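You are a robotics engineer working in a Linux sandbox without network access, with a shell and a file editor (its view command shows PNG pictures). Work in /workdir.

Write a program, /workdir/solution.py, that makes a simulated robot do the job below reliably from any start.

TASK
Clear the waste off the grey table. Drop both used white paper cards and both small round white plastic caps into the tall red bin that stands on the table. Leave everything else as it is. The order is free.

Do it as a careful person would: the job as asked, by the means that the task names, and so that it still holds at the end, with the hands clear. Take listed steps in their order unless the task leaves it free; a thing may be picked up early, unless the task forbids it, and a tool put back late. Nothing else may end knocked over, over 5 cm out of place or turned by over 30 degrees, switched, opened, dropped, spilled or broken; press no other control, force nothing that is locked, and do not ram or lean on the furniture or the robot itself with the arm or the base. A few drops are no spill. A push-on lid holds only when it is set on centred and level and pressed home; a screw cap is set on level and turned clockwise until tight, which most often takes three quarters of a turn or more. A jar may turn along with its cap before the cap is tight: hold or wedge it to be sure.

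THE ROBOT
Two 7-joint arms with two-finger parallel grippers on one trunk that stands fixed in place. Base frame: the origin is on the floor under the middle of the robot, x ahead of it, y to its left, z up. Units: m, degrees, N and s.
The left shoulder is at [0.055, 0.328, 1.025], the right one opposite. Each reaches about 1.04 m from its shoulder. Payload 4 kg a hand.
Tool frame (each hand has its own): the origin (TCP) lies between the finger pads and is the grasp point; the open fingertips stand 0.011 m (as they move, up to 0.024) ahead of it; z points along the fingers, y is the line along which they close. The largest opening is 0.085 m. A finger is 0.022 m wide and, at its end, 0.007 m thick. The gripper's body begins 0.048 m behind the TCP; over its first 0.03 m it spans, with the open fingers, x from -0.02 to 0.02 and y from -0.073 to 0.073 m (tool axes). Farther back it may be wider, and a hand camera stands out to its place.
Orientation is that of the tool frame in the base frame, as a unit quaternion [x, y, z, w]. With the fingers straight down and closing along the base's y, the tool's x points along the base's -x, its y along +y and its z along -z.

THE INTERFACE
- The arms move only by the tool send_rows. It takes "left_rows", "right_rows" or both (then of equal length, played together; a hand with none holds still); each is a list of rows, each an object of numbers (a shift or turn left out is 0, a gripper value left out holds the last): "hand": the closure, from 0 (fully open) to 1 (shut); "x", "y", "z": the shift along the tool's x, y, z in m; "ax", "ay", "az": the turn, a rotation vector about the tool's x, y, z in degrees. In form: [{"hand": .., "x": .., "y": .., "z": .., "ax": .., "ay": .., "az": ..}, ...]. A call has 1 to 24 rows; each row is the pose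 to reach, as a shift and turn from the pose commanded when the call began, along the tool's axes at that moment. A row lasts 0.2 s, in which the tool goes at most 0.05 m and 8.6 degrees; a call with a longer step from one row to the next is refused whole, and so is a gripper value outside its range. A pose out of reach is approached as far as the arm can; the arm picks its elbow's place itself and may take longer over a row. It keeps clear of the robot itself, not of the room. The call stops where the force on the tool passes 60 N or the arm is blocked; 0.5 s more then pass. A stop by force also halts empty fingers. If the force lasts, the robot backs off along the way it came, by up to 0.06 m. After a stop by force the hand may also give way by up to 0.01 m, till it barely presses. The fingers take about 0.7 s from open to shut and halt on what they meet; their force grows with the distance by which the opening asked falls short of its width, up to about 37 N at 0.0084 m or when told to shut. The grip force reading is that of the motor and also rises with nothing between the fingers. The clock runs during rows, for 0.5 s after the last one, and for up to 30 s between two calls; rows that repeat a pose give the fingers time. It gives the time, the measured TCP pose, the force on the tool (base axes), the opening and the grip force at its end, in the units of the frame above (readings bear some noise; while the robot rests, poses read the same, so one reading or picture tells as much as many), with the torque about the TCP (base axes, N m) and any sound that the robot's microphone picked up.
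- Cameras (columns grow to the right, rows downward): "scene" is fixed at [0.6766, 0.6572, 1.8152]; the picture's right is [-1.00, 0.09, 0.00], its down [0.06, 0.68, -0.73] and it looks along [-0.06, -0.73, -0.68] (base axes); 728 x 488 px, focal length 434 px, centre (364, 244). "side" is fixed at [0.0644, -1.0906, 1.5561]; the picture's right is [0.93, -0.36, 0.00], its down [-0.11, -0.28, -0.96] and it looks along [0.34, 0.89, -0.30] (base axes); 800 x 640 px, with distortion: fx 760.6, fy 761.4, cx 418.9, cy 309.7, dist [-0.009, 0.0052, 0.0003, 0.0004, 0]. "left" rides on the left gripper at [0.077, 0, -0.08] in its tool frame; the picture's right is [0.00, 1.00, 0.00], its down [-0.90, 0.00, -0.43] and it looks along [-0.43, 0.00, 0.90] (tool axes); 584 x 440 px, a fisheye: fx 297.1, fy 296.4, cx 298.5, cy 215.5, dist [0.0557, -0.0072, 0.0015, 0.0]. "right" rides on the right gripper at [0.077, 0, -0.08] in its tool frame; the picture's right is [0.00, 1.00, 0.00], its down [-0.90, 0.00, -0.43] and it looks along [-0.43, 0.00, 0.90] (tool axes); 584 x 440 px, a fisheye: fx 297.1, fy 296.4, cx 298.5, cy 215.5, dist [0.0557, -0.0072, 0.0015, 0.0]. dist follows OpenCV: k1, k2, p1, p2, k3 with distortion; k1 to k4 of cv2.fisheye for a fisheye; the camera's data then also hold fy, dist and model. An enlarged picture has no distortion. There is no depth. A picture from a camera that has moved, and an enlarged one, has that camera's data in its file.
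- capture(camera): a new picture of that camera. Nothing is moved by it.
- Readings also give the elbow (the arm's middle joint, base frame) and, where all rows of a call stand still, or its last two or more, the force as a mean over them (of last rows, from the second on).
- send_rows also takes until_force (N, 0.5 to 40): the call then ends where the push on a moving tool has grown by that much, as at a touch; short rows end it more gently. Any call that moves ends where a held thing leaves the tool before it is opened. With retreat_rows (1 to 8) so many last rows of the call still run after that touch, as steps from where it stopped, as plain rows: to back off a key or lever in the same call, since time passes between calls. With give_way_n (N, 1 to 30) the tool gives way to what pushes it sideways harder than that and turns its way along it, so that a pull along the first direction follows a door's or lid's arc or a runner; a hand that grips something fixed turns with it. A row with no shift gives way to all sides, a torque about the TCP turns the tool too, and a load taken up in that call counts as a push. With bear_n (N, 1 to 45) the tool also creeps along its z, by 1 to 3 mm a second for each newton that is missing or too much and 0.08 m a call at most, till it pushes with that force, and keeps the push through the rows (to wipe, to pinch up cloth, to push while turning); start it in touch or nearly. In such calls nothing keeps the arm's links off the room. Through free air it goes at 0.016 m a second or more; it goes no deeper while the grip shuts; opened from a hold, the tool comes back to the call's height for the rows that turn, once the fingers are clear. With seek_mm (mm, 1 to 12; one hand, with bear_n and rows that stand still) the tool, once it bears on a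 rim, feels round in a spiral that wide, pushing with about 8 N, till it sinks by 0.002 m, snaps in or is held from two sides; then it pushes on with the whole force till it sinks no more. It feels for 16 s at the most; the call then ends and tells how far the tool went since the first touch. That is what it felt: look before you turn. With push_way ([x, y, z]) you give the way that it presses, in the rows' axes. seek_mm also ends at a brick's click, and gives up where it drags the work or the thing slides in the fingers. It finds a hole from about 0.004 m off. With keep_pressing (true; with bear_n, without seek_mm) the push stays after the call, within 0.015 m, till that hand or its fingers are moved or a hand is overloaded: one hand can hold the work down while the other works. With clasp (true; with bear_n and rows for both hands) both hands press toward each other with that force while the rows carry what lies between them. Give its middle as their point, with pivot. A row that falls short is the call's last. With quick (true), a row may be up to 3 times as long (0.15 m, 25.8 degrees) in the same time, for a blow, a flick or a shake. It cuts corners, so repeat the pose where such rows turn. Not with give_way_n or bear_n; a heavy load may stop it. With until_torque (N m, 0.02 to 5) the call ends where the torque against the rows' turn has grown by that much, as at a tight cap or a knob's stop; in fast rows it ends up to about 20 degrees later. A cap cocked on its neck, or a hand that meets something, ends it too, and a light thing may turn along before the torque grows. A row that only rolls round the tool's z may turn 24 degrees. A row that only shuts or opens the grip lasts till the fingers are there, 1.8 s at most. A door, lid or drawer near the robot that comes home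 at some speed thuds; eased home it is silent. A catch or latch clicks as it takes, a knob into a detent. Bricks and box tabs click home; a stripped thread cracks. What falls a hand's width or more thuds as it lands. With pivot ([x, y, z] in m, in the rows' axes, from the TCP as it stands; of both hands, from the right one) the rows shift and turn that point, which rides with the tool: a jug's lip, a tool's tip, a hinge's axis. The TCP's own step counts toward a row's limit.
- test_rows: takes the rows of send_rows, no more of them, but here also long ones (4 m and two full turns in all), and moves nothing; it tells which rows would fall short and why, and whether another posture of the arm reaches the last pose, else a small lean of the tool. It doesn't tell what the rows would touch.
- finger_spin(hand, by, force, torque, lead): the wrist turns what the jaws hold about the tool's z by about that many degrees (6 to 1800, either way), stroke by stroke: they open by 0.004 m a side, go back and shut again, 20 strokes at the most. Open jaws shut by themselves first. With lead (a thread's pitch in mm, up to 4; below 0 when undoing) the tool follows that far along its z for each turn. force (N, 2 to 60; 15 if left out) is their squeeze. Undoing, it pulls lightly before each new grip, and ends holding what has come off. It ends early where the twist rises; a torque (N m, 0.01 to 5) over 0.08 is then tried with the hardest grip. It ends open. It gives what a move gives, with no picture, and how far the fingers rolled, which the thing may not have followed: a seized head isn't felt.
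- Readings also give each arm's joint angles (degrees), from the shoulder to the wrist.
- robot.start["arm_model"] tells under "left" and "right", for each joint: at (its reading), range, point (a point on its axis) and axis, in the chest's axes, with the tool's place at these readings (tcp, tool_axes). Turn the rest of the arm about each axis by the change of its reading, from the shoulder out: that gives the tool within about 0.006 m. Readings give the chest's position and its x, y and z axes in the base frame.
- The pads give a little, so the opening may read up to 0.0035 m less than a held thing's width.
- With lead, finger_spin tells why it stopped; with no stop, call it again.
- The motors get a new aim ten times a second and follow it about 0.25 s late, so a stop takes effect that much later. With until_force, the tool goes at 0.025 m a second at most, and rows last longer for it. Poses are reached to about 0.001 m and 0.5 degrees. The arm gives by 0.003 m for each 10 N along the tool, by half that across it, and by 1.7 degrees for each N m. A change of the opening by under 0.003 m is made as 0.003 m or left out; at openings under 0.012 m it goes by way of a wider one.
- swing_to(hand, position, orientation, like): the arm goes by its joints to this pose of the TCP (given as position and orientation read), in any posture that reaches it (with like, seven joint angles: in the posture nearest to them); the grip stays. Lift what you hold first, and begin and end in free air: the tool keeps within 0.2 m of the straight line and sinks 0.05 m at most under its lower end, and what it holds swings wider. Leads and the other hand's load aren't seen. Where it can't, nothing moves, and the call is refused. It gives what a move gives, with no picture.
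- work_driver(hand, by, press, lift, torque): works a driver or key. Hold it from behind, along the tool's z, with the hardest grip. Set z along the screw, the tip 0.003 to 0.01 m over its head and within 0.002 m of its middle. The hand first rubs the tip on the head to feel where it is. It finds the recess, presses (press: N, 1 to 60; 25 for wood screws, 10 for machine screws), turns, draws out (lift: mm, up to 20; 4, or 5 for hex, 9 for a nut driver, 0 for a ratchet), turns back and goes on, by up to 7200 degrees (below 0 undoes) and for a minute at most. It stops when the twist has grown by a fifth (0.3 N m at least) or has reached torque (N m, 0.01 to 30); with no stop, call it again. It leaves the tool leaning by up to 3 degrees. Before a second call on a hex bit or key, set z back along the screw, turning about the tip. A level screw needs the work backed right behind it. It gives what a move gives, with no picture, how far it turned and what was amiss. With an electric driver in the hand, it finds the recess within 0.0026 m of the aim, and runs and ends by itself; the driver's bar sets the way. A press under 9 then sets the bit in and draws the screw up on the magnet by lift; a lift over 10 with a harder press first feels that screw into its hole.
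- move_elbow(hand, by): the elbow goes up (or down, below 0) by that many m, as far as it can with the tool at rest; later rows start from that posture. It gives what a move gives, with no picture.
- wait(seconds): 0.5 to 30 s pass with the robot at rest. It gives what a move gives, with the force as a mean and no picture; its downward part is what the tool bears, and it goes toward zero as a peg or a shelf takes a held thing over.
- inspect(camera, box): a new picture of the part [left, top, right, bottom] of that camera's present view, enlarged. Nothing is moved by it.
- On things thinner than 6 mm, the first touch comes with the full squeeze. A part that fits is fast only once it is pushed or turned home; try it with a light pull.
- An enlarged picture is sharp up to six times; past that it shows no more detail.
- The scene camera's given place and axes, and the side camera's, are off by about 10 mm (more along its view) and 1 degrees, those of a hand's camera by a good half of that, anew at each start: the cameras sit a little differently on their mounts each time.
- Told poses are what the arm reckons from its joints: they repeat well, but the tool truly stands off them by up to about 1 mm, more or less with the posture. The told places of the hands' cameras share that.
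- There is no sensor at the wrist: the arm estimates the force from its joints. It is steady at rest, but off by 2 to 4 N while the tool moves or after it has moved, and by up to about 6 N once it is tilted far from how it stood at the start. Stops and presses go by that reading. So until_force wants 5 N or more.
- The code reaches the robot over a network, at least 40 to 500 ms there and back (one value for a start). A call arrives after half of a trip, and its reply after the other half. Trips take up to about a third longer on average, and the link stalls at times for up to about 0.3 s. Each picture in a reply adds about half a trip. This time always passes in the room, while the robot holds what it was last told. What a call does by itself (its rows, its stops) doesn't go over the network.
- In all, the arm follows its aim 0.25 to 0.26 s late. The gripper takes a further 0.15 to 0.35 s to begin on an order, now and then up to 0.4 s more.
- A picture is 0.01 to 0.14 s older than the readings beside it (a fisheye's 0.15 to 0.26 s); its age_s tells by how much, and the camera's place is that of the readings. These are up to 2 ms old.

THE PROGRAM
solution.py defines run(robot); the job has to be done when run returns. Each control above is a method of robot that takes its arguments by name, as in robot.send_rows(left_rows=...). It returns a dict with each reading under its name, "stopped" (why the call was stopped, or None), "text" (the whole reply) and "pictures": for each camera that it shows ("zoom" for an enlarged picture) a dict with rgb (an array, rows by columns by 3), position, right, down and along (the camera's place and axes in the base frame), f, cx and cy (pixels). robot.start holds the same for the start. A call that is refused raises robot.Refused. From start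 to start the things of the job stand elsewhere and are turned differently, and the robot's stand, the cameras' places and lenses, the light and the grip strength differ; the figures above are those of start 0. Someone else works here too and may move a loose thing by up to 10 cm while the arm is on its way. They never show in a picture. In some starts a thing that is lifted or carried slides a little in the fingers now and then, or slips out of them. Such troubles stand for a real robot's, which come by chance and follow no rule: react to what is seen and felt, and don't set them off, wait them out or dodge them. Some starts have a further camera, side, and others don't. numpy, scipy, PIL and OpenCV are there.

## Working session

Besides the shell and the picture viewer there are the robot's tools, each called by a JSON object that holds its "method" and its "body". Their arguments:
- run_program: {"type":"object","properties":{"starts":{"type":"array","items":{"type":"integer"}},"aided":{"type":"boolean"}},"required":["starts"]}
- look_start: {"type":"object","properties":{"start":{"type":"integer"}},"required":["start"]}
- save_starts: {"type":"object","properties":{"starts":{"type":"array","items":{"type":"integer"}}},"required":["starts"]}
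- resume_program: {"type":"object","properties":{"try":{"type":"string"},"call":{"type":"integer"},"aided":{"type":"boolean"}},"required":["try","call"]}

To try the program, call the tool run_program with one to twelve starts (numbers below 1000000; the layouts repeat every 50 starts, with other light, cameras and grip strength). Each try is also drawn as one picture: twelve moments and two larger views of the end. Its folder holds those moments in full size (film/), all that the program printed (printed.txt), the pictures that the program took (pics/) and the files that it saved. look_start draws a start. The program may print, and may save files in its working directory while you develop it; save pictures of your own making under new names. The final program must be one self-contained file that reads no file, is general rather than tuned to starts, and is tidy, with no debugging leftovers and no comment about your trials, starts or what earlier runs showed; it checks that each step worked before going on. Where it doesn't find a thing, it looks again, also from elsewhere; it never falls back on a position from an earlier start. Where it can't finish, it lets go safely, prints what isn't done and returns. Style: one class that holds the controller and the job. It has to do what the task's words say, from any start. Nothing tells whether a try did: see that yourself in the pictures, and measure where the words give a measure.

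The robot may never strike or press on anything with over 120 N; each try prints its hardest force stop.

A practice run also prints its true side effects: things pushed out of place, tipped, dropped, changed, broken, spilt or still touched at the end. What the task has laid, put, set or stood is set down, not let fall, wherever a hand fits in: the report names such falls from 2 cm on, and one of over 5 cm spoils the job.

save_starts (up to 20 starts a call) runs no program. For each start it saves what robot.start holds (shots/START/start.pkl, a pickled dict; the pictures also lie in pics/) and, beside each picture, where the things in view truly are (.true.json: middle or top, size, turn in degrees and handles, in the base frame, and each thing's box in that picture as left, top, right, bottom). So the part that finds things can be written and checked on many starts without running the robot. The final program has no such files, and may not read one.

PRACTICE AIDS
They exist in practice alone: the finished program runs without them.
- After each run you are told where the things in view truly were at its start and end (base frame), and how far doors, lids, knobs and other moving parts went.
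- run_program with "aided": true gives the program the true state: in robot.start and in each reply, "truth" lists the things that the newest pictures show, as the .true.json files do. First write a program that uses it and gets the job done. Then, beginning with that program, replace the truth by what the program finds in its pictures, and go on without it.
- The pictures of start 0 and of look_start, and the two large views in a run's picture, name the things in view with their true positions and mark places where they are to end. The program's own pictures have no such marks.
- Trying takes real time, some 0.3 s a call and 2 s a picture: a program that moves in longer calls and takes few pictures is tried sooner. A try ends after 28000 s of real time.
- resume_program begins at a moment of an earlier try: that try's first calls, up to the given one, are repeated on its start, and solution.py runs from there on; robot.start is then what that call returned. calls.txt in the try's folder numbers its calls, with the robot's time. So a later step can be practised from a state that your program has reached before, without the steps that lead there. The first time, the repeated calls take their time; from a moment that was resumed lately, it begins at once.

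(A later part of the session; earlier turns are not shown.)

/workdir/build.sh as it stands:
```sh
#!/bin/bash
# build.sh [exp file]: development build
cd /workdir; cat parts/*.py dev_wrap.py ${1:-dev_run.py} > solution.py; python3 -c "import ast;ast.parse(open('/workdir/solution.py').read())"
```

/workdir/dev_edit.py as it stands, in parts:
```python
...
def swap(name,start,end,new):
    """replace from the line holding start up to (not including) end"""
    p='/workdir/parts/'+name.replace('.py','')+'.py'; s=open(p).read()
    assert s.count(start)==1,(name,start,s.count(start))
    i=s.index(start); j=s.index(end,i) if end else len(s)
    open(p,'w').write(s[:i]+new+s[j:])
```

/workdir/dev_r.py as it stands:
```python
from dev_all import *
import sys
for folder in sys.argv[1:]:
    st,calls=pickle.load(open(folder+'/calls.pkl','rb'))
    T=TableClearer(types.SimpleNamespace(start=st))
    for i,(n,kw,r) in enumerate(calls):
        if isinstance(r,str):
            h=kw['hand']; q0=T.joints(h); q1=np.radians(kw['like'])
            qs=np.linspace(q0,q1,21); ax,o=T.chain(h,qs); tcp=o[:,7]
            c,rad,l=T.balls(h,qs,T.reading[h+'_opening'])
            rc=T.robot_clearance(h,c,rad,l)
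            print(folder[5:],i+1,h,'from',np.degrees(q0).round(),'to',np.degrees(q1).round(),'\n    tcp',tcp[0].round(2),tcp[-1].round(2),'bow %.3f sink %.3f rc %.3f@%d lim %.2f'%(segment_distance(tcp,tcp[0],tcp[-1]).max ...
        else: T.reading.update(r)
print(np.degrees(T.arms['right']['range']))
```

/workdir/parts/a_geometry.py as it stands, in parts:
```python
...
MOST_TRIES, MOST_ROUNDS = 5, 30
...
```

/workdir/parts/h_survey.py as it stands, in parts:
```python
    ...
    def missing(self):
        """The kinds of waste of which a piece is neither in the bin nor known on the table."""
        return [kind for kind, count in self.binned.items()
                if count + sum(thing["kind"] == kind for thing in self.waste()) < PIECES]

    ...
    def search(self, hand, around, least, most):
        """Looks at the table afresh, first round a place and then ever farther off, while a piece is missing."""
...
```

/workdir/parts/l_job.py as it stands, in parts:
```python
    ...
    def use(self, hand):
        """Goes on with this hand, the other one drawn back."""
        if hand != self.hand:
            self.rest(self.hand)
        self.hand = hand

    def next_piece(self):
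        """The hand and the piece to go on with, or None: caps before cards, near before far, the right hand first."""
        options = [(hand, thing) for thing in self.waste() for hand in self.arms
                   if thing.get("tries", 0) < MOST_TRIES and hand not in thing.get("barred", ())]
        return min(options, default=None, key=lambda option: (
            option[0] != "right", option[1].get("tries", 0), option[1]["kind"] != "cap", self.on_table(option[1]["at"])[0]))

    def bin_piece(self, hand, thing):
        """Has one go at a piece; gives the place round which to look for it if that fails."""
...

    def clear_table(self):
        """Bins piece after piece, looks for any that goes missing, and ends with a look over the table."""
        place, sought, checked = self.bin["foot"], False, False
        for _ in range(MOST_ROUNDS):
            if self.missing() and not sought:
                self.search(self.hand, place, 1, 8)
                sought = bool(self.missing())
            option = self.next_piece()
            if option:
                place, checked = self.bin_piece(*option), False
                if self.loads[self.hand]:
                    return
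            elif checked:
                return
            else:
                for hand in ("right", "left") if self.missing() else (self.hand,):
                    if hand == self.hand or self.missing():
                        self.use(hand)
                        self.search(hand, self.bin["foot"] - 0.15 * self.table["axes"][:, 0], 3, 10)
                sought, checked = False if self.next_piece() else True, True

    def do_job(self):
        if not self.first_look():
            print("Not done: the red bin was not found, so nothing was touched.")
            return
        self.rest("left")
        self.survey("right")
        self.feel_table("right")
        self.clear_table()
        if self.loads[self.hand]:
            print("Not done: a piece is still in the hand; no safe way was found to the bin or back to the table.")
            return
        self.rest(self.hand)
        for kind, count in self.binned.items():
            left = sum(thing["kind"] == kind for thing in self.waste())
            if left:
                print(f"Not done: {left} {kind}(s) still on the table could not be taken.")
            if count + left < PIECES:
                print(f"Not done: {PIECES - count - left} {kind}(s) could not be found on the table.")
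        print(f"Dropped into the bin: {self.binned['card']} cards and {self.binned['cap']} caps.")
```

```bash
cd /workdir && python3 dev_r.py runs/017_start24 runs/017_start26 runs/017_start27; sed -n '/\[118 /,/\[136 /p' runs/017_start26/trace.txt | cut -c1-200;  sed -n '/\[38 /,/\[58 /p' runs/017_start27/trace.txt | cut -c1-200
```

```text
017_start24 112 right from [-154.  -32. -122.   31.  -53.   79.  -59.] to [-144.  -35. -136.   25.  -40.   76.   11.] 
    tcp [ 0.74 -0.16  1.36] [0.71 0.01 1.34] bow 0.006 sink 0.000 rc 0.139@0 lim 0.40 elbow [ 0.26 -0.21  1.38] [ 0.25 -0.17  1.37]
017_start26 130 right from [-136.   -5.   65.  120.   45.  106. -106.] to [-144.    7.  132.  139.   75.  111.  -99.] 
    tcp [ 0.05 -0.1   1.13] [ 0.3  -0.29  1.27] bow 0.073 sink 0.000 rc 0.020@4 lim 0.10 elbow [ 0.08 -0.3   1.44] [ 0.01 -0.35  1.44]
017_start26 167 right from [-133.  -28.  155.   33.   74.  106.  -97.] to [-134.  -42.  140.   27.   97.   81.  -96.] 
    tcp [ 0.53 -0.05  1.39] [0.65 0.11 1.39] bow 0.007 sink 0.000 rc 0.080@17 lim 0.44 elbow [ 0.18 -0.18  1.4 ] [ 0.24 -0.12  1.34]
017_start26 229 right from [-163.  -51.   71.   62.   33.   94.  -63.] to [-169.  -65.   27.   57.   17.  105.  -38.] 
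    tcp [0.2  0.15 1.21] [ 0.17 -0.06  1.41] bow 0.041 sink 0.000 rc 0.047@3 lim 0.10 elbow [ 0.37 -0.23  1.29] [ 0.43 -0.25  1.21]
017_start27 150 right from [ 47.  47.   3.  12.  60.  76. -16.] to [ 48.  51.  21.  18.  83.  13. -12.] 
    tcp [0.74 0.01 1.4 ] [0.75 0.24 1.52] bow 0.063 sink 0.000 rc 0.139@20 lim 0.28 elbow [ 0.27 -0.11  1.31] [ 0.28 -0.09  1.29]
017_start27 151 right from [ 47.  47.   3.  12.  60.  76. -16.] to [ 52.  51.  22.  15.  88.  22. -16.] 
    tcp [0.74 0.01 1.4 ] [0.72 0.23 1.56] bow 0.058 sink 0.000 rc 0.139@20 lim 0.22 elbow [ 0.27 -0.11  1.31] [ 0.27 -0.07  1.29]
017_start27 152 right from [ 47.  47.   3.  12.  60.  76. -16.] to [ 51.  50.  26.  19.  73.  15. -18.] 
    tcp [0.74 0.01 1.4 ] [0.74 0.23 1.53] bow 0.051 sink 0.000 rc 0.139@20 lim 0.30 elbow [ 0.27 -0.11  1.31] [ 0.27 -0.08  1.3 ]
[[-175.  175.]
 [-126.  126.]
 [-175.  175.]
 [   2.  145.]
 [-175.  175.]
 [-117.  117.]
 [-175.  175.]]
  [118 send_rows] t=244 p=[0.438, 0.14, 0.916] F=[-1.1, 0.4, 1.4] op=0.0752  
  [119 send_rows] t=246 p=[0.438, 0.14, 0.916] F=[-1.1, 0.4, 1.3] op=0.0000  
  [120 wait] t=247 p=[0.438, 0.14, 0.916] F=[-1.0, 0.4, 1.4] op=0.0000  
seen_again call=121 t=247 cpu=0.2 [[0.43, 0.139]] -> True 
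drag_card call=121 t=247 cpu=5.2 [[0.43, 0.139]] -> True 
  [122 send_rows] t=250 p=[0.438, 0.14, 0.916] F=[-1.2, 0.4, 1.3] op=0.0347  
  [123 swing_to] t=253 p=[0.371, 0.153, 1.036] F=[0.2, -0.3, 1.4] op=0.0347  
  [124 swing_to] t=256 p=[0.494, -0.174, 1.113] F=[-0.3, 2.1, 0.9] op=0.0347  
  [125 swing_to] t=259 p=[0.358, -0.459, 1.192] F=[0.7, 1.0, 0.6] op=0.0347  
  [126 swing_to] t=261 p=[0.092, -0.542, 1.203] F=[-0.5, 1.8, 2.3] op=0.0347  
  [127 swing_to] t=264 p=[-0.103, -0.415, 1.158] F=[-0.8, 0.1, 2.2] op=0.0347  
  [128 swing_to] t=266 p=[-0.106, -0.213, 1.12] F=[0.0, -1.6, 1.0] op=0.0347  
  [129 swing_to] t=269 p=[0.045, -0.097, 1.134] F=[1.8, -0.7, 0.1] op=0.0347  
  [130 swing_to] REFUSED it found no way there; nothing moved
take_card call=130 t=269 cpu=7.0 [[0.43, 0.139]] -> False 
  [131 send_rows] t=271 p=[0.045, -0.097, 1.134] F=[2.0, -0.8, 0.1] op=0.0000  
  [132 swing_to] t=273 p=[0.161, -0.099, 1.13] F=[0.1, -2.3, 0.8] op=0.0000  
  [133 swing_to] t=277 p=[0.266, -0.374, 1.14] F=[-0.2, 1.9, 0.8] op=0.0000  
  [134 swing_to] t=281 p=[0.331, 0.118, 1.093] F=[0.1, 0.3, 0.5] op=0.0000  
  [135 wait] t=283 p=[0.331, 0.118, 1.093] F=[-0.2, 0.5, 0.6] op=0.0000  
search call=136 t=283 cpu=2.5  -> None [('card', [0.473, -0.01], 2.0), ('card', [0.43, 0.139], 1.4)]
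  [138 send_rows] t=292 p=[0.331, 0.118, 1.093] F=[-0.1, 0.7, 0.5] op=0.0000  
  [139 swing_to] t=295 p=[0.473, -0.01, 0.916] F=[0.6, 0.6, 0.5] op=0.0000  
  [140 wait] t=296 p=[0.473, -0.01, 0.916] F=[0.6, 0.6, 0.5] op=0.0000  
seen_again call=141 t=296 cpu=0.2 [[0.471, -0.009]] -> True 
  [142 send_rows] t=299 p=[0.473, -0.01, 0.916] F=[0.3, 0.5, 0.5] op=0.0749  
  [143 send_rows] t=301 p=[0.47, -0.009, 0.864] F=[1.5, 0.7, 2.9] op=0.0749  
  [144 send_rows] t=303 p=[0.472, -0.009, 0.857] F=[0.3, 0.7, 2.8] op=0.0749  stopped in row 7 (right hand): the force on the tool changed by as much as was asked; the 
  [145 wait] t=304 p=[0.472, -0.009, 0.857] F=[0.3, 0.9, 2.7] op=0.0749  
  [147 send_rows] t=308 p=[0.425, -0.01, 0.857] F=[3.5, 2.0, 7.1] op=0.0756  
  [148 send_rows] t=310 p=[0.424, -0.01, 0.913] F=[0.5, -0.1, -0.5] op=0.0749  
  [149 send_rows] t=313 p=[0.424, -0.01, 0.912] F=[0.6, 0.0, -0.6] op=0.0000  
  [150 wait] t=314 p=[0.424, -0.01, 0.912] F=[0.4, -0.2, -0.6] op=0.0000  
seen_again call=151 t=314 cpu=0.2 [[0.433, -0.009]] -> True 
drag_card call=151 t=314 cpu=5.1 [[0.433, -0.009]] -> True 
  [152 send_rows] t=317 p=[0.424, -0.01, 0.912] F=[0.4, -0.1, -0.5] op=0.0347  
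  [153 swing_to] t=320 p=[0.405, -0.215, 0.987] F=[-2.7, 2.2, -0.4] op=0.0347  
  [154 swing_to] t=323 p=[0.316, 0.017, 0.901] F=[-1.5, 0.2, 1.0] op=0.0347  
  [155 send_rows] t=324 p=[0.317, 0.015, 0.842] F=[-1.5, 1.5, 0.7] op=0.0347  
  [156 send_rows] t=328 p=[0.366, 0.009, 0.842] F=[-1.4, 0.4, 0.1] op=0.0347  
  [157 send_rows] t=330 p=[0.366, 0.009, 0.842] F=[-1.5, 0.4, 0.3] op=0.0023  
  [158 send_rows] t=331 p=[0.366, 0.008, 0.912] F=[-0.4, -0.5, 0.6] op=0.0023  
take_card call=158 t=331 cpu=5.3 [[0.433, -0.009]] -> True 
  [159 swing_to] t=334 p=[0.408, -0.024, 1.003] F=[-2.4, 1.8, -0.7] op=0.0023  
  [161 swing_to] t=337 p=[0.457, -0.085, 1.175] F=[0.0, 2.3, -1.2] op=0.0023  
  [163 swing_to] t=340 p=[0.486, -0.106, 1.313] F=[-1.0, 2.3, 0.6] op=0.0023  
  [165 swing_to] t=342 p=[0.532, -0.053, 1.391] F=[-1.3, 1.2, -0.7] op=0.0023  
  [167 swing_to] REFUSED it found no way there; nothing moved
  [168 swing_to] t=346 p=[0.55, -0.027, 1.406] F=[1.1, 1.8, 0.6] op=0.0023  
  [170 swing_to] t=349 p=[0.582, 0.009, 1.421] F=[0.3, 0.4, 1.5] op=0.0023  
  [172 swing_to] t=351 p=[0.611, 0.034, 1.427] F=[0.3, 1.0, 1.2] op=0.0023  
  [174 swing_to] t=354 p=[0.634, 0.053, 1.424] F=[2.3, 0.2, 1.3] op=0.0023  
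  [176 swing_to] t=356 p=[0.657, 0.087, 1.408] F=[0.4, -1.0, 1.0] op=0.0023  
  [178 send_rows] t=361 p=[0.656, 0.086, 1.322] F=[-0.8, 0.6, 1.0] op=0.0023  
  [180 send_rows] t=364 p=[0.656, 0.087, 1.322] F=[-0.6, 0.6, 1.1] op=0.0605 thud 
  [181 wait] t=366 p=[0.656, 0.087, 1.322] F=[-0.9, 0.4, 0.9] op=0.0605  
  [182 send_rows] t=368 p=[0.656, 0.087, 1.322] F=[-0.6, 0.4, 0.9] op=0.0000  
  [183 send_rows] t=370 p=[0.655, 0.087, 1.382] F=[0.8, 1.2, 2.7] op=0.0000  
bin_load call=183 t=370 cpu=3.1  -> True 
  [185 send_rows] t=372 p=[0.655, 0.087, 1.382] F=[0.9, 1.1, 2.7] op=0.0347  
  [186 swing_to] t=374 p=[0.454, 0.214, 1.409] F=[0.3, 0.6, 1.0] op=0.0347  
  [187 swing_to] t=377 p=[0.492, 0.066, 1.067] F=[0.6, 2.1, -0.6] op=0.0347  
  [188 swing_to] t=379 p=[0.435, -0.178, 0.998] F=[-1.8, 2.3, 0.1] op=0.0347  
  [189 swing_to] t=382 p=[0.316, 0.124, 0.902] F=[0.3, -1.0, 1.8] op=0.0347  
  [190 send_rows] t=384 p=[0.318, 0.124, 0.842] F=[0.9, 0.4, 1.6] op=0.0347  
  [191 send_rows] t=387 p=[0.367, 0.122, 0.841] F=[-1.1, -0.1, 1.6] op=0.0347  
  [192 send_rows] t=389 p=[0.366, 0.122, 0.842] F=[-1.3, -0.1, 2.1] op=0.0023  
  [193 send_rows] t=391 p=[0.368, 0.122, 0.912] F=[0.4, 0.8, -1.2] op=0.0023  
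take_card call=193 t=391 cpu=0.2 [[0.43, 0.139]] -> True 
  [194 swing_to] t=396 p=[0.361, 0.129, 1.013] F=[-0.7, 1.3, 0.8] op=0.0023  
  [196 swing_to] t=399 p=[0.359, 0.136, 1.151] F=[1.3, 0.2, -0.7] op=0.0023  
  [198 swing_to] t=402 p=[0.386, 0.138, 1.266] F=[0.8, 0.6, 2.1] op=0.0023  
  [200 swing_to] t=405 p=[0.46, 0.122, 1.343] F=[-0.6, -0.3, 0.4] op=0.0023  
  [202 swing_to] t=409 p=[0.624, 0.076, 1.374] F=[-0.6, 2.0, 1.1] op=0.0023  
  [203 swing_to] t=412 p=[0.643, 0.064, 1.393] F=[0.2, 1.8, -0.9] op=0.0023  
  [205 swing_to] t=414 p=[0.66, 0.044, 1.412] F=[-0.2, 1.4, 0.4] op=0.0023  
  [207 swing_to] t=416 p=[0.66, 0.033, 1.417] F=[-0.3, 1.7, 1.9] op=0.0023  
  [209 swing_to] t=418 p=[0.656, 0.041, 1.408] F=[-0.1, -0.6, 0.4] op=0.0023  
  [211 swing_to] t=420 p=[0.655, 0.086, 1.383] F=[0.4, 0.5, 2.0] op=0.0023  
  [213 send_rows] t=425 p=[0.654, 0.087, 1.301] F=[1.1, -0.2, 1.5] op=0.0023  
  [215 send_rows] t=428 p=[0.654, 0.087, 1.3] F=[1.1, -0.2, 1.5] op=0.0605 thud 
  [216 wait] t=429 p=[0.654, 0.087, 1.3] F=[1.1, -0.1, 1.5] op=0.0605  
  [217 send_rows] t=431 p=[0.654, 0.087, 1.3] F=[1.2, -0.2, 1.5] op=0.0000  
  [218 send_rows] t=433 p=[0.654, 0.087, 1.36] F=[1.1, 1.9, 0.5] op=0.0000  
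bin_load call=218 t=433 cpu=5.3  -> True 
  [219 send_rows] t=434 p=[0.653, 0.087, 1.361] F=[0.9, 2.1, 0.6] op=0.0000  
  [220 swing_to] t=440 p=[0.454, 0.197, 1.353] F=[1.7, -0.4, 1.6] op=0.0000  
  [221 swing_to] t=442 p=[0.439, 0.125, 1.152] F=[2.3, 0.1, 1.9] op=0.0000  
  [222 wait] t=443 p=[0.44, 0.125, 1.152] F=[2.3, 0.1, 2.2] op=0.0000  
  [224 swing_to] t=449 p=[0.435, 0.131, 1.12] F=[0.1, 1.4, 2.5] op=0.0000  
  [225 swing_to] t=453 p=[0.427, 0.136, 1.088] F=[0.2, 1.8, 0.4] op=0.0000  
  [226 wait] t=454 p=[0.427, 0.136, 1.088] F=[0.2, 1.9, 0.4] op=0.0000  
  [228 swing_to] t=459 p=[0.199, 0.153, 1.212] F=[0.4, -0.5, 1.2] op=0.0000  
  [229 swing_to] REFUSED it found no way there; nothing moved
  [230 swing_to] t=465 p=[0.065, -0.205, 1.284] F=[-0.5, -0.1, 2.4] op=0.0000  
  [231 swing_to] t=467 p=[0.094, -0.386, 1.313] F=[-2.8, 0.6, 0.2] op=0.0000  
  [232 swing_to] t=469 p=[0.245, -0.489, 1.269] F=[-1.5, -0.4, -0.2] op=0.0000  
  [233 swing_to] t=473 p=[0.545, -0.284, 1.103] F=[1.1, 0.0, 2.7] op=0.0000  
  [234 wait] t=474 p=[0.545, -0.284, 1.103] F=[1.0, 0.0, 2.8] op=0.0000  
search call=235 t=474 cpu=4.8  -> None []
  [236 swing_to] t=482 p=[0.15, -0.55, 1.15] F=[1.1, 1.6, 1.8] op=0.0000  
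rest call=236 t=482 cpu=0.0  -> True 
Dropped into the bin: 2 cards and 2 caps.
  [38 send_rows] t=81 p=[0.609, -0.282, 0.864] F=[0.1, -1.8, 1.5] op=0.0000  stopped in row 12 (right hand): the force on the tool changed by as much as was asked; the
  [39 send_rows] t=82 p=[0.609, -0.281, 0.946] F=[0.3, -1.1, 0.1] op=0.0000  
feel_table call=39 t=82 cpu=1.2  -> None z=0.8394 yaw=-0.17 u0=0.4504 bin=[ 0.813 -0.002] -0.4 tall=[[0.771, -0.298], [0.584, -0.436]] mount=[-0.0045  0.0002  0.002  -0.0041 -0.0071  0.001 ]
     things=[('card', [0.58, 0.108], 2.0), ('card', [0.559, -0.063], 2.0), ('cap', [0.616, -0.172], 2.0), ('cap', [0.927, -0.222], 2.0)]
  [41 send_rows] t=87 p=[0.609, -0.281, 0.946] F=[0.4, -1.1, 0.1] op=0.0659  
  [42 swing_to] t=91 p=[0.665, -0.326, 1.041] F=[0.4, -1.3, -0.2] op=0.0659  
  [43 swing_to] t=96 p=[0.646, -0.253, 0.995] F=[0.8, -0.8, -0.4] op=0.0659  
  [44 swing_to] t=101 p=[0.616, -0.186, 0.954] F=[1.2, -1.2, 0.2] op=0.0659  
  [45 wait] t=102 p=[0.616, -0.186, 0.954] F=[1.2, -1.2, 0.2] op=0.0659  
seen_again call=46 t=102 cpu=0.3 [[0.616, -0.172]] -> True 
  [47 send_rows] t=104 p=[0.616, -0.181, 0.909] F=[0.5, -1.4, 0.4] op=0.0659  
  [48 wait] t=105 p=[0.616, -0.181, 0.909] F=[0.6, -1.4, 0.5] op=0.0659  
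seen_again call=49 t=105 cpu=0.2 [[0.616, -0.172]] -> False 
  [50 send_rows] t=106 p=[0.616, -0.186, 0.953] F=[1.8, -1.9, 0.1] op=0.0659  
take_cap call=50 t=106 cpu=2.6 [[0.616, -0.172]] -> False 
  [52 send_rows] t=110 p=[0.616, -0.186, 0.953] F=[1.8, -1.9, 0.1] op=0.0659  
  [53 swing_to] t=112 p=[0.549, -0.2, 0.952] F=[2.6, -2.2, -0.3] op=0.0659  
  [54 wait] t=113 p=[0.55, -0.199, 0.953] F=[2.5, -1.5, -0.2] op=0.0659  
seen_again call=55 t=113 cpu=0.2 [[0.548, -0.199]] -> True 
  [56 send_rows] t=114 p=[0.548, -0.2, 0.907] F=[1.8, -0.7, 0.4] op=0.0659  
  [57 wait] t=116 p=[0.548, -0.2, 0.908] F=[1.5, -0.6, 1.0] op=0.0659  
seen_again call=58 t=116 cpu=0.2 [[0.549, -0.2]] -> True 
  [59 send_rows] t=119 p=[0.548, -0.2, 0.867] F=[0.2, -1.4, 0.5] op=0.0659  
  [60 send_rows] t=120 p=[0.548, -0.2, 0.867] F=[1.4, -1.4, 0.4] op=0.0382  
  [61 send_rows] t=122 p=[0.55, -0.201, 0.952] F=[1.4, -0.9, -0.5] op=0.0382  
take_cap call=61 t=122 cpu=2.2 [[0.549, -0.2]] -> True 
  [62 swing_to] t=124 p=[0.581, -0.229, 1.0] F=[2.4, -0.7, 0.7] op=0.0382  
  [64 swing_to] t=125 p=[0.63, -0.264, 1.12] F=[1.0, -1.4, -1.1] op=0.0382  
  [66 swing_to] t=127 p=[0.681, -0.257, 1.252] F=[0.8, -2.0, -0.2] op=0.0382  
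  [68 swing_to] t=129 p=[0.732, -0.188, 1.341] F=[-0.3, -1.6, -0.3] op=0.0382  
  [70 swing_to] t=131 p=[0.8, -0.008, 1.341] F=[-0.9, -2.3, 0.4] op=0.0382  
  [72 send_rows] t=134 p=[0.799, -0.008, 1.302] F=[0.5, -3.4, -0.6] op=0.0382  
  [74 send_rows] t=136 p=[0.799, -0.008, 1.302] F=[0.4, -3.5, -0.5] op=0.0601 thud 
  [75 wait] t=137 p=[0.799, -0.008, 1.302] F=[0.5, -3.5, -0.5] op=0.0601  
  [76 send_rows] t=139 p=[0.799, -0.008, 1.302] F=[0.5, -3.5, -0.6] op=0.0000  
  [77 send_rows] t=140 p=[0.799, -0.007, 1.362] F=[-0.4, -2.3, -0.2] op=0.0000  
bin_load call=77 t=140 cpu=1.2  -> True 
  [79 send_rows] t=142 p=[0.799, -0.008, 1.362] F=[-0.3, -2.9, 0.2] op=0.0659  
  [80 swing_to] t=145 p=[0.86, -0.291, 1.287] F=[-0.7, -2.1, -0.2] op=0.0659  
  [81 swing_to] t=147 p=[0.876, -0.224, 0.944] F=[0.3, -2.9, -0.4] op=0.0659  
  [82 wait] t=148 p=[0.876, -0.224, 0.944] F=[0.9, -2.5, -0.5] op=0.0659  
seen_again call=83 t=148 cpu=0.2 [[0.927, -0.222]] -> True 
  [84 send_rows] t=150 p=[0.898, -0.223, 0.906] F=[-0.7, -1.9, -0.2] op=0.0659  
  [85 wait] t=151 p=[0.898, -0.224, 0.906] F=[-0.5, -2.1, 0.2] op=0.0659  
seen_again call=86 t=151 cpu=0.2 [[0.927, -0.222]] -> True 
  [87 send_rows] t=154 p=[0.919, -0.223, 0.871] F=[0.7, -2.5, 0.1] op=0.0659  
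  [88 send_rows] t=156 p=[0.919, -0.223, 0.871] F=[0.7, -2.5, 0.1] op=0.0382  
  [89 send_rows] t=158 p=[0.875, -0.224, 0.944] F=[0.7, -1.1, -0.5] op=0.0382  
take_cap call=89 t=158 cpu=0.5 [[0.927, -0.222]] -> True 
  [90 swing_to] t=160 p=[0.883, -0.238, 1.027] F=[0.1, -1.8, -1.4] op=0.0382  
  [92 swing_to] t=161 p=[0.879, -0.242, 1.171] F=[0.0, -2.2, -0.2] op=0.0382  
  [94 swing_to] t=164 p=[0.859, -0.212, 1.295] F=[-1.1, -3.6, -0.7] op=0.0382  
  [96 swing_to] t=166 p=[0.832, -0.145, 1.363] F=[-0.3, -1.9, -0.9] op=0.0382  
  [98 swing_to] t=168 p=[0.8, -0.009, 1.341] F=[-0.4, -3.0, -1.0] op=0.0382  
  [100 send_rows] t=171 p=[0.8, -0.008, 1.302] F=[0.2, -2.3, -0.6] op=0.0382  
  [102 send_rows] t=173 p=[0.8, -0.007, 1.302] F=[-0.2, -2.2, -0.3] op=0.0601 thud 
  [103 wait] t=174 p=[0.8, -0.007, 1.302] F=[-0.3, -2.2, -0.3] op=0.0601  
  [104 send_rows] t=176 p=[0.8, -0.007, 1.302] F=[-0.3, -2.2, -0.3] op=0.0000  
  [105 send_rows] t=178 p=[0.8, -0.008, 1.362] F=[0.5, -1.9, 0.1] op=0.0000  
bin_load call=105 t=178 cpu=1.2  -> True 
  [107 send_rows] t=182 p=[0.799, -0.007, 1.362] F=[0.1, -2.0, 0.4] op=0.0000  
  [108 swing_to] t=187 p=[0.605, -0.011, 1.31] F=[-0.2, -2.1, -0.1] op=0.0000  
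  [109 swing_to] t=190 p=[0.526, 0.042, 1.045] F=[0.5, -1.2, 0.2] op=0.0000  
  [110 swing_to] t=191 p=[0.559, -0.064, 0.916] F=[1.2, -0.8, 0.1] op=0.0000  
  [111 wait] t=192 p=[0.559, -0.063, 0.917] F=[1.7, -0.6, 0.1] op=0.0000  
seen_again call=112 t=192 cpu=0.3 [[0.559, -0.062]] -> True 
  [113 send_rows] t=195 p=[0.559, -0.063, 0.917] F=[1.7, -0.6, 0.1] op=0.0752  
  [114 send_rows] t=196 p=[0.558, -0.062, 0.864] F=[1.2, -1.9, -0.2] op=0.0752  
  [115 send_rows] t=198 p=[0.559, -0.062, 0.857] F=[0.9, -0.8, 0.8] op=0.0752  stopped in row 7 (right hand): the force on the tool changed by as much as was asked; the 
  [116 wait] t=199 p=[0.559, -0.062, 0.857] F=[1.0, -0.8, 0.5] op=0.0752  
  [118 send_rows] t=203 p=[0.482, -0.063, 0.856] F=[3.2, -1.2, 8.9] op=0.0767  
  [119 send_rows] t=204 p=[0.479, -0.062, 0.897] F=[1.0, -0.2, -1.1] op=0.0752  stopped in row 3 (right hand): the held thing left the tool; the commanded pose is now the
  [120 send_rows] t=205 p=[0.482, -0.063, 0.917] F=[2.0, -0.5, -0.2] op=0.0752  
  [121 send_rows] t=207 p=[0.482, -0.063, 0.916] F=[1.9, -0.5, -0.2] op=0.0000  
  [122 wait] t=208 p=[0.482, -0.063, 0.916] F=[1.9, -0.6, -0.1] op=0.0000  
seen_again call=123 t=208 cpu=0.2 [[0.488, -0.065]] -> True 
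drag_card call=123 t=208 cpu=3.2 [[0.488, -0.065]] -> True 
  [124 send_rows] t=210 p=[0.482, -0.063, 0.916] F=[1.9, -0.5, -0.1] op=0.0349  
  [125 swing_to] t=213 p=[0.35, -0.171, 1.131] F=[0.7, -1.8, 0.3] op=0.0349  
  [126 swing_to] t=217 p=[0.347, -0.233, 1.005] F=[1.6, -0.4, -0.8] op=0.0349  
  [127 swing_to] t=222 p=[0.368, -0.03, 0.902] F=[-0.6, -2.8, -0.8] op=0.0349  
  [128 send_rows] t=223 p=[0.368, -0.03, 0.842] F=[-1.3, -1.4, -0.3] op=0.0349  
  [129 send_rows] t=226 p=[0.416, -0.043, 0.842] F=[-2.1, -1.8, -0.5] op=0.0349  
  [130 send_rows] t=228 p=[0.416, -0.043, 0.842] F=[-1.7, -1.8, -0.3] op=0.0025  
  [131 send_rows] t=229 p=[0.416, -0.042, 0.912] F=[-1.3, -2.4, -1.8] op=0.0025  
take_card call=131 t=229 cpu=3.4 [[0.488, -0.065]] -> True 
  [132 swing_to] t=232 p=[0.447, -0.092, 0.982] F=[-1.1, -1.0, -1.2] op=0.0025  
  [134 swing_to] t=234 p=[0.499, -0.134, 1.129] F=[-1.0, -1.4, -1.7] op=0.0025  
  [136 swing_to] t=236 p=[0.548, -0.124, 1.284] F=[-1.5, -0.3, -1.3] op=0.0025  
  [138 swing_to] t=239 p=[0.605, -0.077, 1.382] F=[-1.0, -0.4, -1.0] op=0.0025  
  [140 swing_to] t=243 p=[0.739, 0.008, 1.385] F=[-0.5, -1.7, -0.8] op=0.0025  
  [142 send_rows] t=246 p=[0.738, 0.009, 1.337] F=[-0.9, -1.7, -0.6] op=0.0025  
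  [144 send_rows] t=248 p=[0.738, 0.009, 1.336] F=[-0.9, -1.6, -0.6] op=0.0601 thud 
  [145 wait] t=249 p=[0.738, 0.009, 1.336] F=[-0.9, -1.6, -0.5] op=0.0601  
  [146 send_rows] t=251 p=[0.738, 0.009, 1.336] F=[-0.9, -1.6, -0.6] op=0.0000  
  [147 send_rows] t=252 p=[0.739, 0.009, 1.396] F=[-1.1, -1.9, -0.1] op=0.0000  
bin_load call=147 t=252 cpu=1.6  -> True 
  [149 send_rows] t=256 p=[0.739, 0.009, 1.396] F=[-1.0, -1.5, -0.7] op=0.0000  
  [150 swing_to] REFUSED it found no way there; nothing moved
  [151 swing_to] REFUSED it found no way there; nothing moved
  [152 swing_to] REFUSED it found no way there; nothing moved
  [153 swing_to] t=258 p=[0.715, 0.085, 1.367] F=[-1.6, -2.1, -0.3] op=0.0000  
  [154 swing_to] t=260 p=[0.582, 0.2, 1.399] F=[-0.6, -1.7, -0.2] op=0.0000  
  [155 swing_to] t=265 p=[0.585, 0.11, 0.919] F=[0.2, -1.7, 0.3] op=0.0000  
  [156 wait] t=266 p=[0.585, 0.11, 0.919] F=[0.2, -1.7, 0.3] op=0.0000  
seen_again call=157 t=266 cpu=0.2 [[0.58, 0.108]] -> True 
  [158 send_rows] t=268 p=[0.585, 0.11, 0.919] F=[0.3, -1.8, 0.3] op=0.0756  
  [159 send_rows] t=270 p=[0.584, 0.11, 0.868] F=[0.7, -1.2, 0.9] op=0.0756  
  [160 send_rows] t=272 p=[0.584, 0.11, 0.86] F=[0.4, -2.4, 0.9] op=0.0756  stopped in row 9 (right hand): the force on the tool changed by as much as was asked; the 
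  [161 wait] t=274 p=[0.584, 0.11, 0.86] F=[0.7, -2.4, 0.7] op=0.0756  
  [163 send_rows] t=278 p=[0.478, 0.141, 0.86] F=[2.9, -1.9, 9.6] op=0.0749  
  [164 send_rows] t=280 p=[0.477, 0.14, 0.913] F=[0.1, -1.3, 0.1] op=0.0734  
  [165 send_rows] t=282 p=[0.477, 0.14, 0.913] F=[0.1, -1.3, 0.1] op=0.0000  
  [166 wait] t=283 p=[0.477, 0.14, 0.913] F=[0.0, -1.3, 0.1] op=0.0000  
seen_again call=167 t=283 cpu=0.2 [[0.485, 0.131]] -> True 
drag_card call=167 t=283 cpu=2.8 [[0.485, 0.131]] -> True 
  [168 send_rows] t=285 p=[0.477, 0.14, 0.913] F=[0.0, -1.3, 0.1] op=0.0349  
  [169 swing_to] t=287 p=[0.558, 0.022, 1.011] F=[0.0, -2.0, 0.5] op=0.0349  
  [170 swing_to] t=290 p=[0.368, 0.156, 0.902] F=[-0.6, -2.4, -0.3] op=0.0349  
  [171 send_rows] t=291 p=[0.369, 0.156, 0.842] F=[-1.3, -2.2, -0.1] op=0.0349  
  [172 send_rows] t=294 p=[0.418, 0.159, 0.842] F=[-1.7, -2.6, -0.3] op=0.0349  
  [173 send_rows] t=296 p=[0.418, 0.159, 0.842] F=[-1.7, -2.6, -0.2] op=0.0025  
  [174 send_rows] t=298 p=[0.418, 0.158, 0.912] F=[-2.4, -2.8, -0.4] op=0.0025  
take_card call=174 t=298 cpu=3.0 [[0.485, 0.131]] -> True 
  [175 swing_to] t=300 p=[0.466, 0.212, 0.961] F=[-1.0, -1.4, -0.4] op=0.0025  
  [177 swing_to] t=302 p=[0.529, 0.277, 1.096] F=[-1.8, -1.7, -0.6] op=0.0025  
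  [179 swing_to] t=304 p=[0.58, 0.288, 1.265] F=[-2.0, -1.7, -0.3] op=0.0025  
  [181 swing_to] t=306 p=[0.64, 0.215, 1.4] F=[-0.7, -1.1, -0.3] op=0.0025  
  [183 swing_to] t=309 p=[0.76, -0.007, 1.431] F=[-0.3, -1.9, -0.2] op=0.0025  
  [185 send_rows] t=314 p=[0.76, -0.006, 1.344] F=[-0.6, -1.9, -0.7] op=0.0025  
  [187 send_rows] t=316 p=[0.76, -0.006, 1.343] F=[-0.6, -2.3, 0.0] op=0.0605 thud, thud 
  [188 wait] t=317 p=[0.76, -0.006, 1.343] F=[-0.6, -2.3, 0.0] op=0.0605  
  [189 send_rows] t=319 p=[0.76, -0.006, 1.343] F=[-0.6, -2.3, 0.0] op=0.0000  
  [190 send_rows] t=321 p=[0.76, -0.006, 1.403] F=[-0.8, -3.0, -0.2] op=0.0000  
bin_load call=190 t=321 cpu=1.7  -> True 
  [191 send_rows] t=322 p=[0.76, -0.006, 1.403] F=[-0.8, -3.0, -0.2] op=0.0000  
  [192 swing_to] t=325 p=[0.547, 0.11, 1.307] F=[1.0, -0.5, -0.2] op=0.0000  
  [193 swing_to] t=327 p=[0.503, 0.055, 1.116] F=[0.9, -1.2, 0.1] op=0.0000  
  [194 wait] t=328 p=[0.503, 0.055, 1.116] F=[0.7, -1.4, 0.6] op=0.0000  
  [196 swing_to] t=333 p=[0.544, 0.025, 1.127] F=[-0.2, -1.3, -0.3] op=0.0000  
  [197 swing_to] t=337 p=[0.568, -0.007, 1.149] F=[0.4, -1.3, 0.2] op=0.0000  
  [198 wait] t=339 p=[0.568, -0.007, 1.149] F=[0.5, -1.4, 0.2] op=0.0000  
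  [200 swing_to] t=344 p=[0.551, -0.014, 1.197] F=[1.0, -1.5, -0.3] op=0.0000  
  [201 swing_to] t=347 p=[0.531, -0.027, 1.243] F=[1.1, -1.5, -0.8] op=0.0000  
  [202 swing_to] t=351 p=[0.566, -0.168, 1.182] F=[-0.1, -0.5, -1.0] op=0.0000  
  [203 wait] t=352 p=[0.566, -0.168, 1.182] F=[-0.2, -0.5, -0.9] op=0.0000  
search call=204 t=352 cpu=4.6  -> None []
  [205 swing_to] t=357 p=[0.443, -0.529, 1.16] F=[1.6, 0.3, 0.3] op=0.0000  
  [206 swing_to] t=359 p=[0.15, -0.65, 1.15] F=[0.7, -1.6, -0.4] op=0.0000  
rest call=206 t=359 cpu=0.0  -> True 
Dropped into the bin: 2 cards and 2 caps.
```

```bash
cd /workdir && cat dev_edit.py && python3 - <<'E'
from dev_edit import *
swap('l_job','    def clear_table(self):','    def do_job(self):','''    def look_over(self):
        """Looks over the whole table once more, and with the other hand too if a piece stays missing."""
        for hand in sorted(self.arms, key=lambda hand: hand != self.hand):
            self.use(hand)
            self.search(hand, self.bin["foot"] - 0.15 * self.table["axes"][:, 0], 3, 10)
            if not self.missing():
                return

    def clear_table(self):
        """Bins piece after piece, looks for any that goes missing, and ends with a look over the table."""
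        place, worth_seeking = self.bin["foot"], True
        for _ in range(MOST_ROUNDS):
            if self.missing() and worth_seeking:
                self.search(self.hand, place, 1, 8)
                worth_seeking = not self.missing()
            if not self.next_piece():
                self.look_over()
                worth_seeking = True
            if not self.next_piece():
                return
            place = self.bin_piece(*self.next_piece())
            if self.loads[self.hand]:
                return

''')
E
sed -n '/def look_over/,$p' parts/l_job.py | head -40; ./build.sh
```

```text
def edit(name,*pairs):
    p='/workdir/parts/'+name.replace('.py','')+'.py'; s=open(p).read()
    for a,b in pairs:
        assert s.count(a)==1,(name,a,s.count(a))
        s=s.replace(a,b)
    open(p,'w').write(s)
def swap(name,start,end,new):
    """replace from the line holding start up to (not including) end"""
    p='/workdir/parts/'+name.replace('.py','')+'.py'; s=open(p).read()
    assert s.count(start)==1,(name,start,s.count(start))
    i=s.index(start); j=s.index(end,i) if end else len(s)
    open(p,'w').write(s[:i]+new+s[j:])
    def look_over(self):
        """Looks over the whole table once more, and with the other hand too if a piece stays missing."""
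        for hand in sorted(self.arms, key=lambda hand: hand != self.hand):
            self.use(hand)
            self.search(hand, self.bin["foot"] - 0.15 * self.table["axes"][:, 0], 3, 10)
            if not self.missing():
                return

    def clear_table(self):
        """Bins piece after piece, looks for any that goes missing, and ends with a look over the table."""
        place, worth_seeking = self.bin["foot"], True
        for _ in range(MOST_ROUNDS):
            if self.missing() and worth_seeking:
                self.search(self.hand, place, 1, 8)
                worth_seeking = not self.missing()
            if not self.next_piece():
                self.look_over()
                worth_seeking = True
            if not self.next_piece():
                return
            place = self.bin_piece(*self.next_piece())
            if self.loads[self.hand]:
                return

    def do_job(self):
        if not self.first_look():
            print("Not done: the red bin was not found, so nothing was touched.")
            return
        self.rest("left")
        self.survey("right")
        self.feel_table("right")
        self.clear_table()
        if self.loads[self.hand]:
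            print("Not done: a piece is still in the hand; no safe way was found to the bin or back to the table.")
            return
        self.rest(self.hand)
        for kind, count in self.binned.items():
            left = sum(thing["kind"] == kind for thing in self.waste())
            if left:
                print(f"Not done: {left} {kind}(s) still on the table could not be taken.")
```

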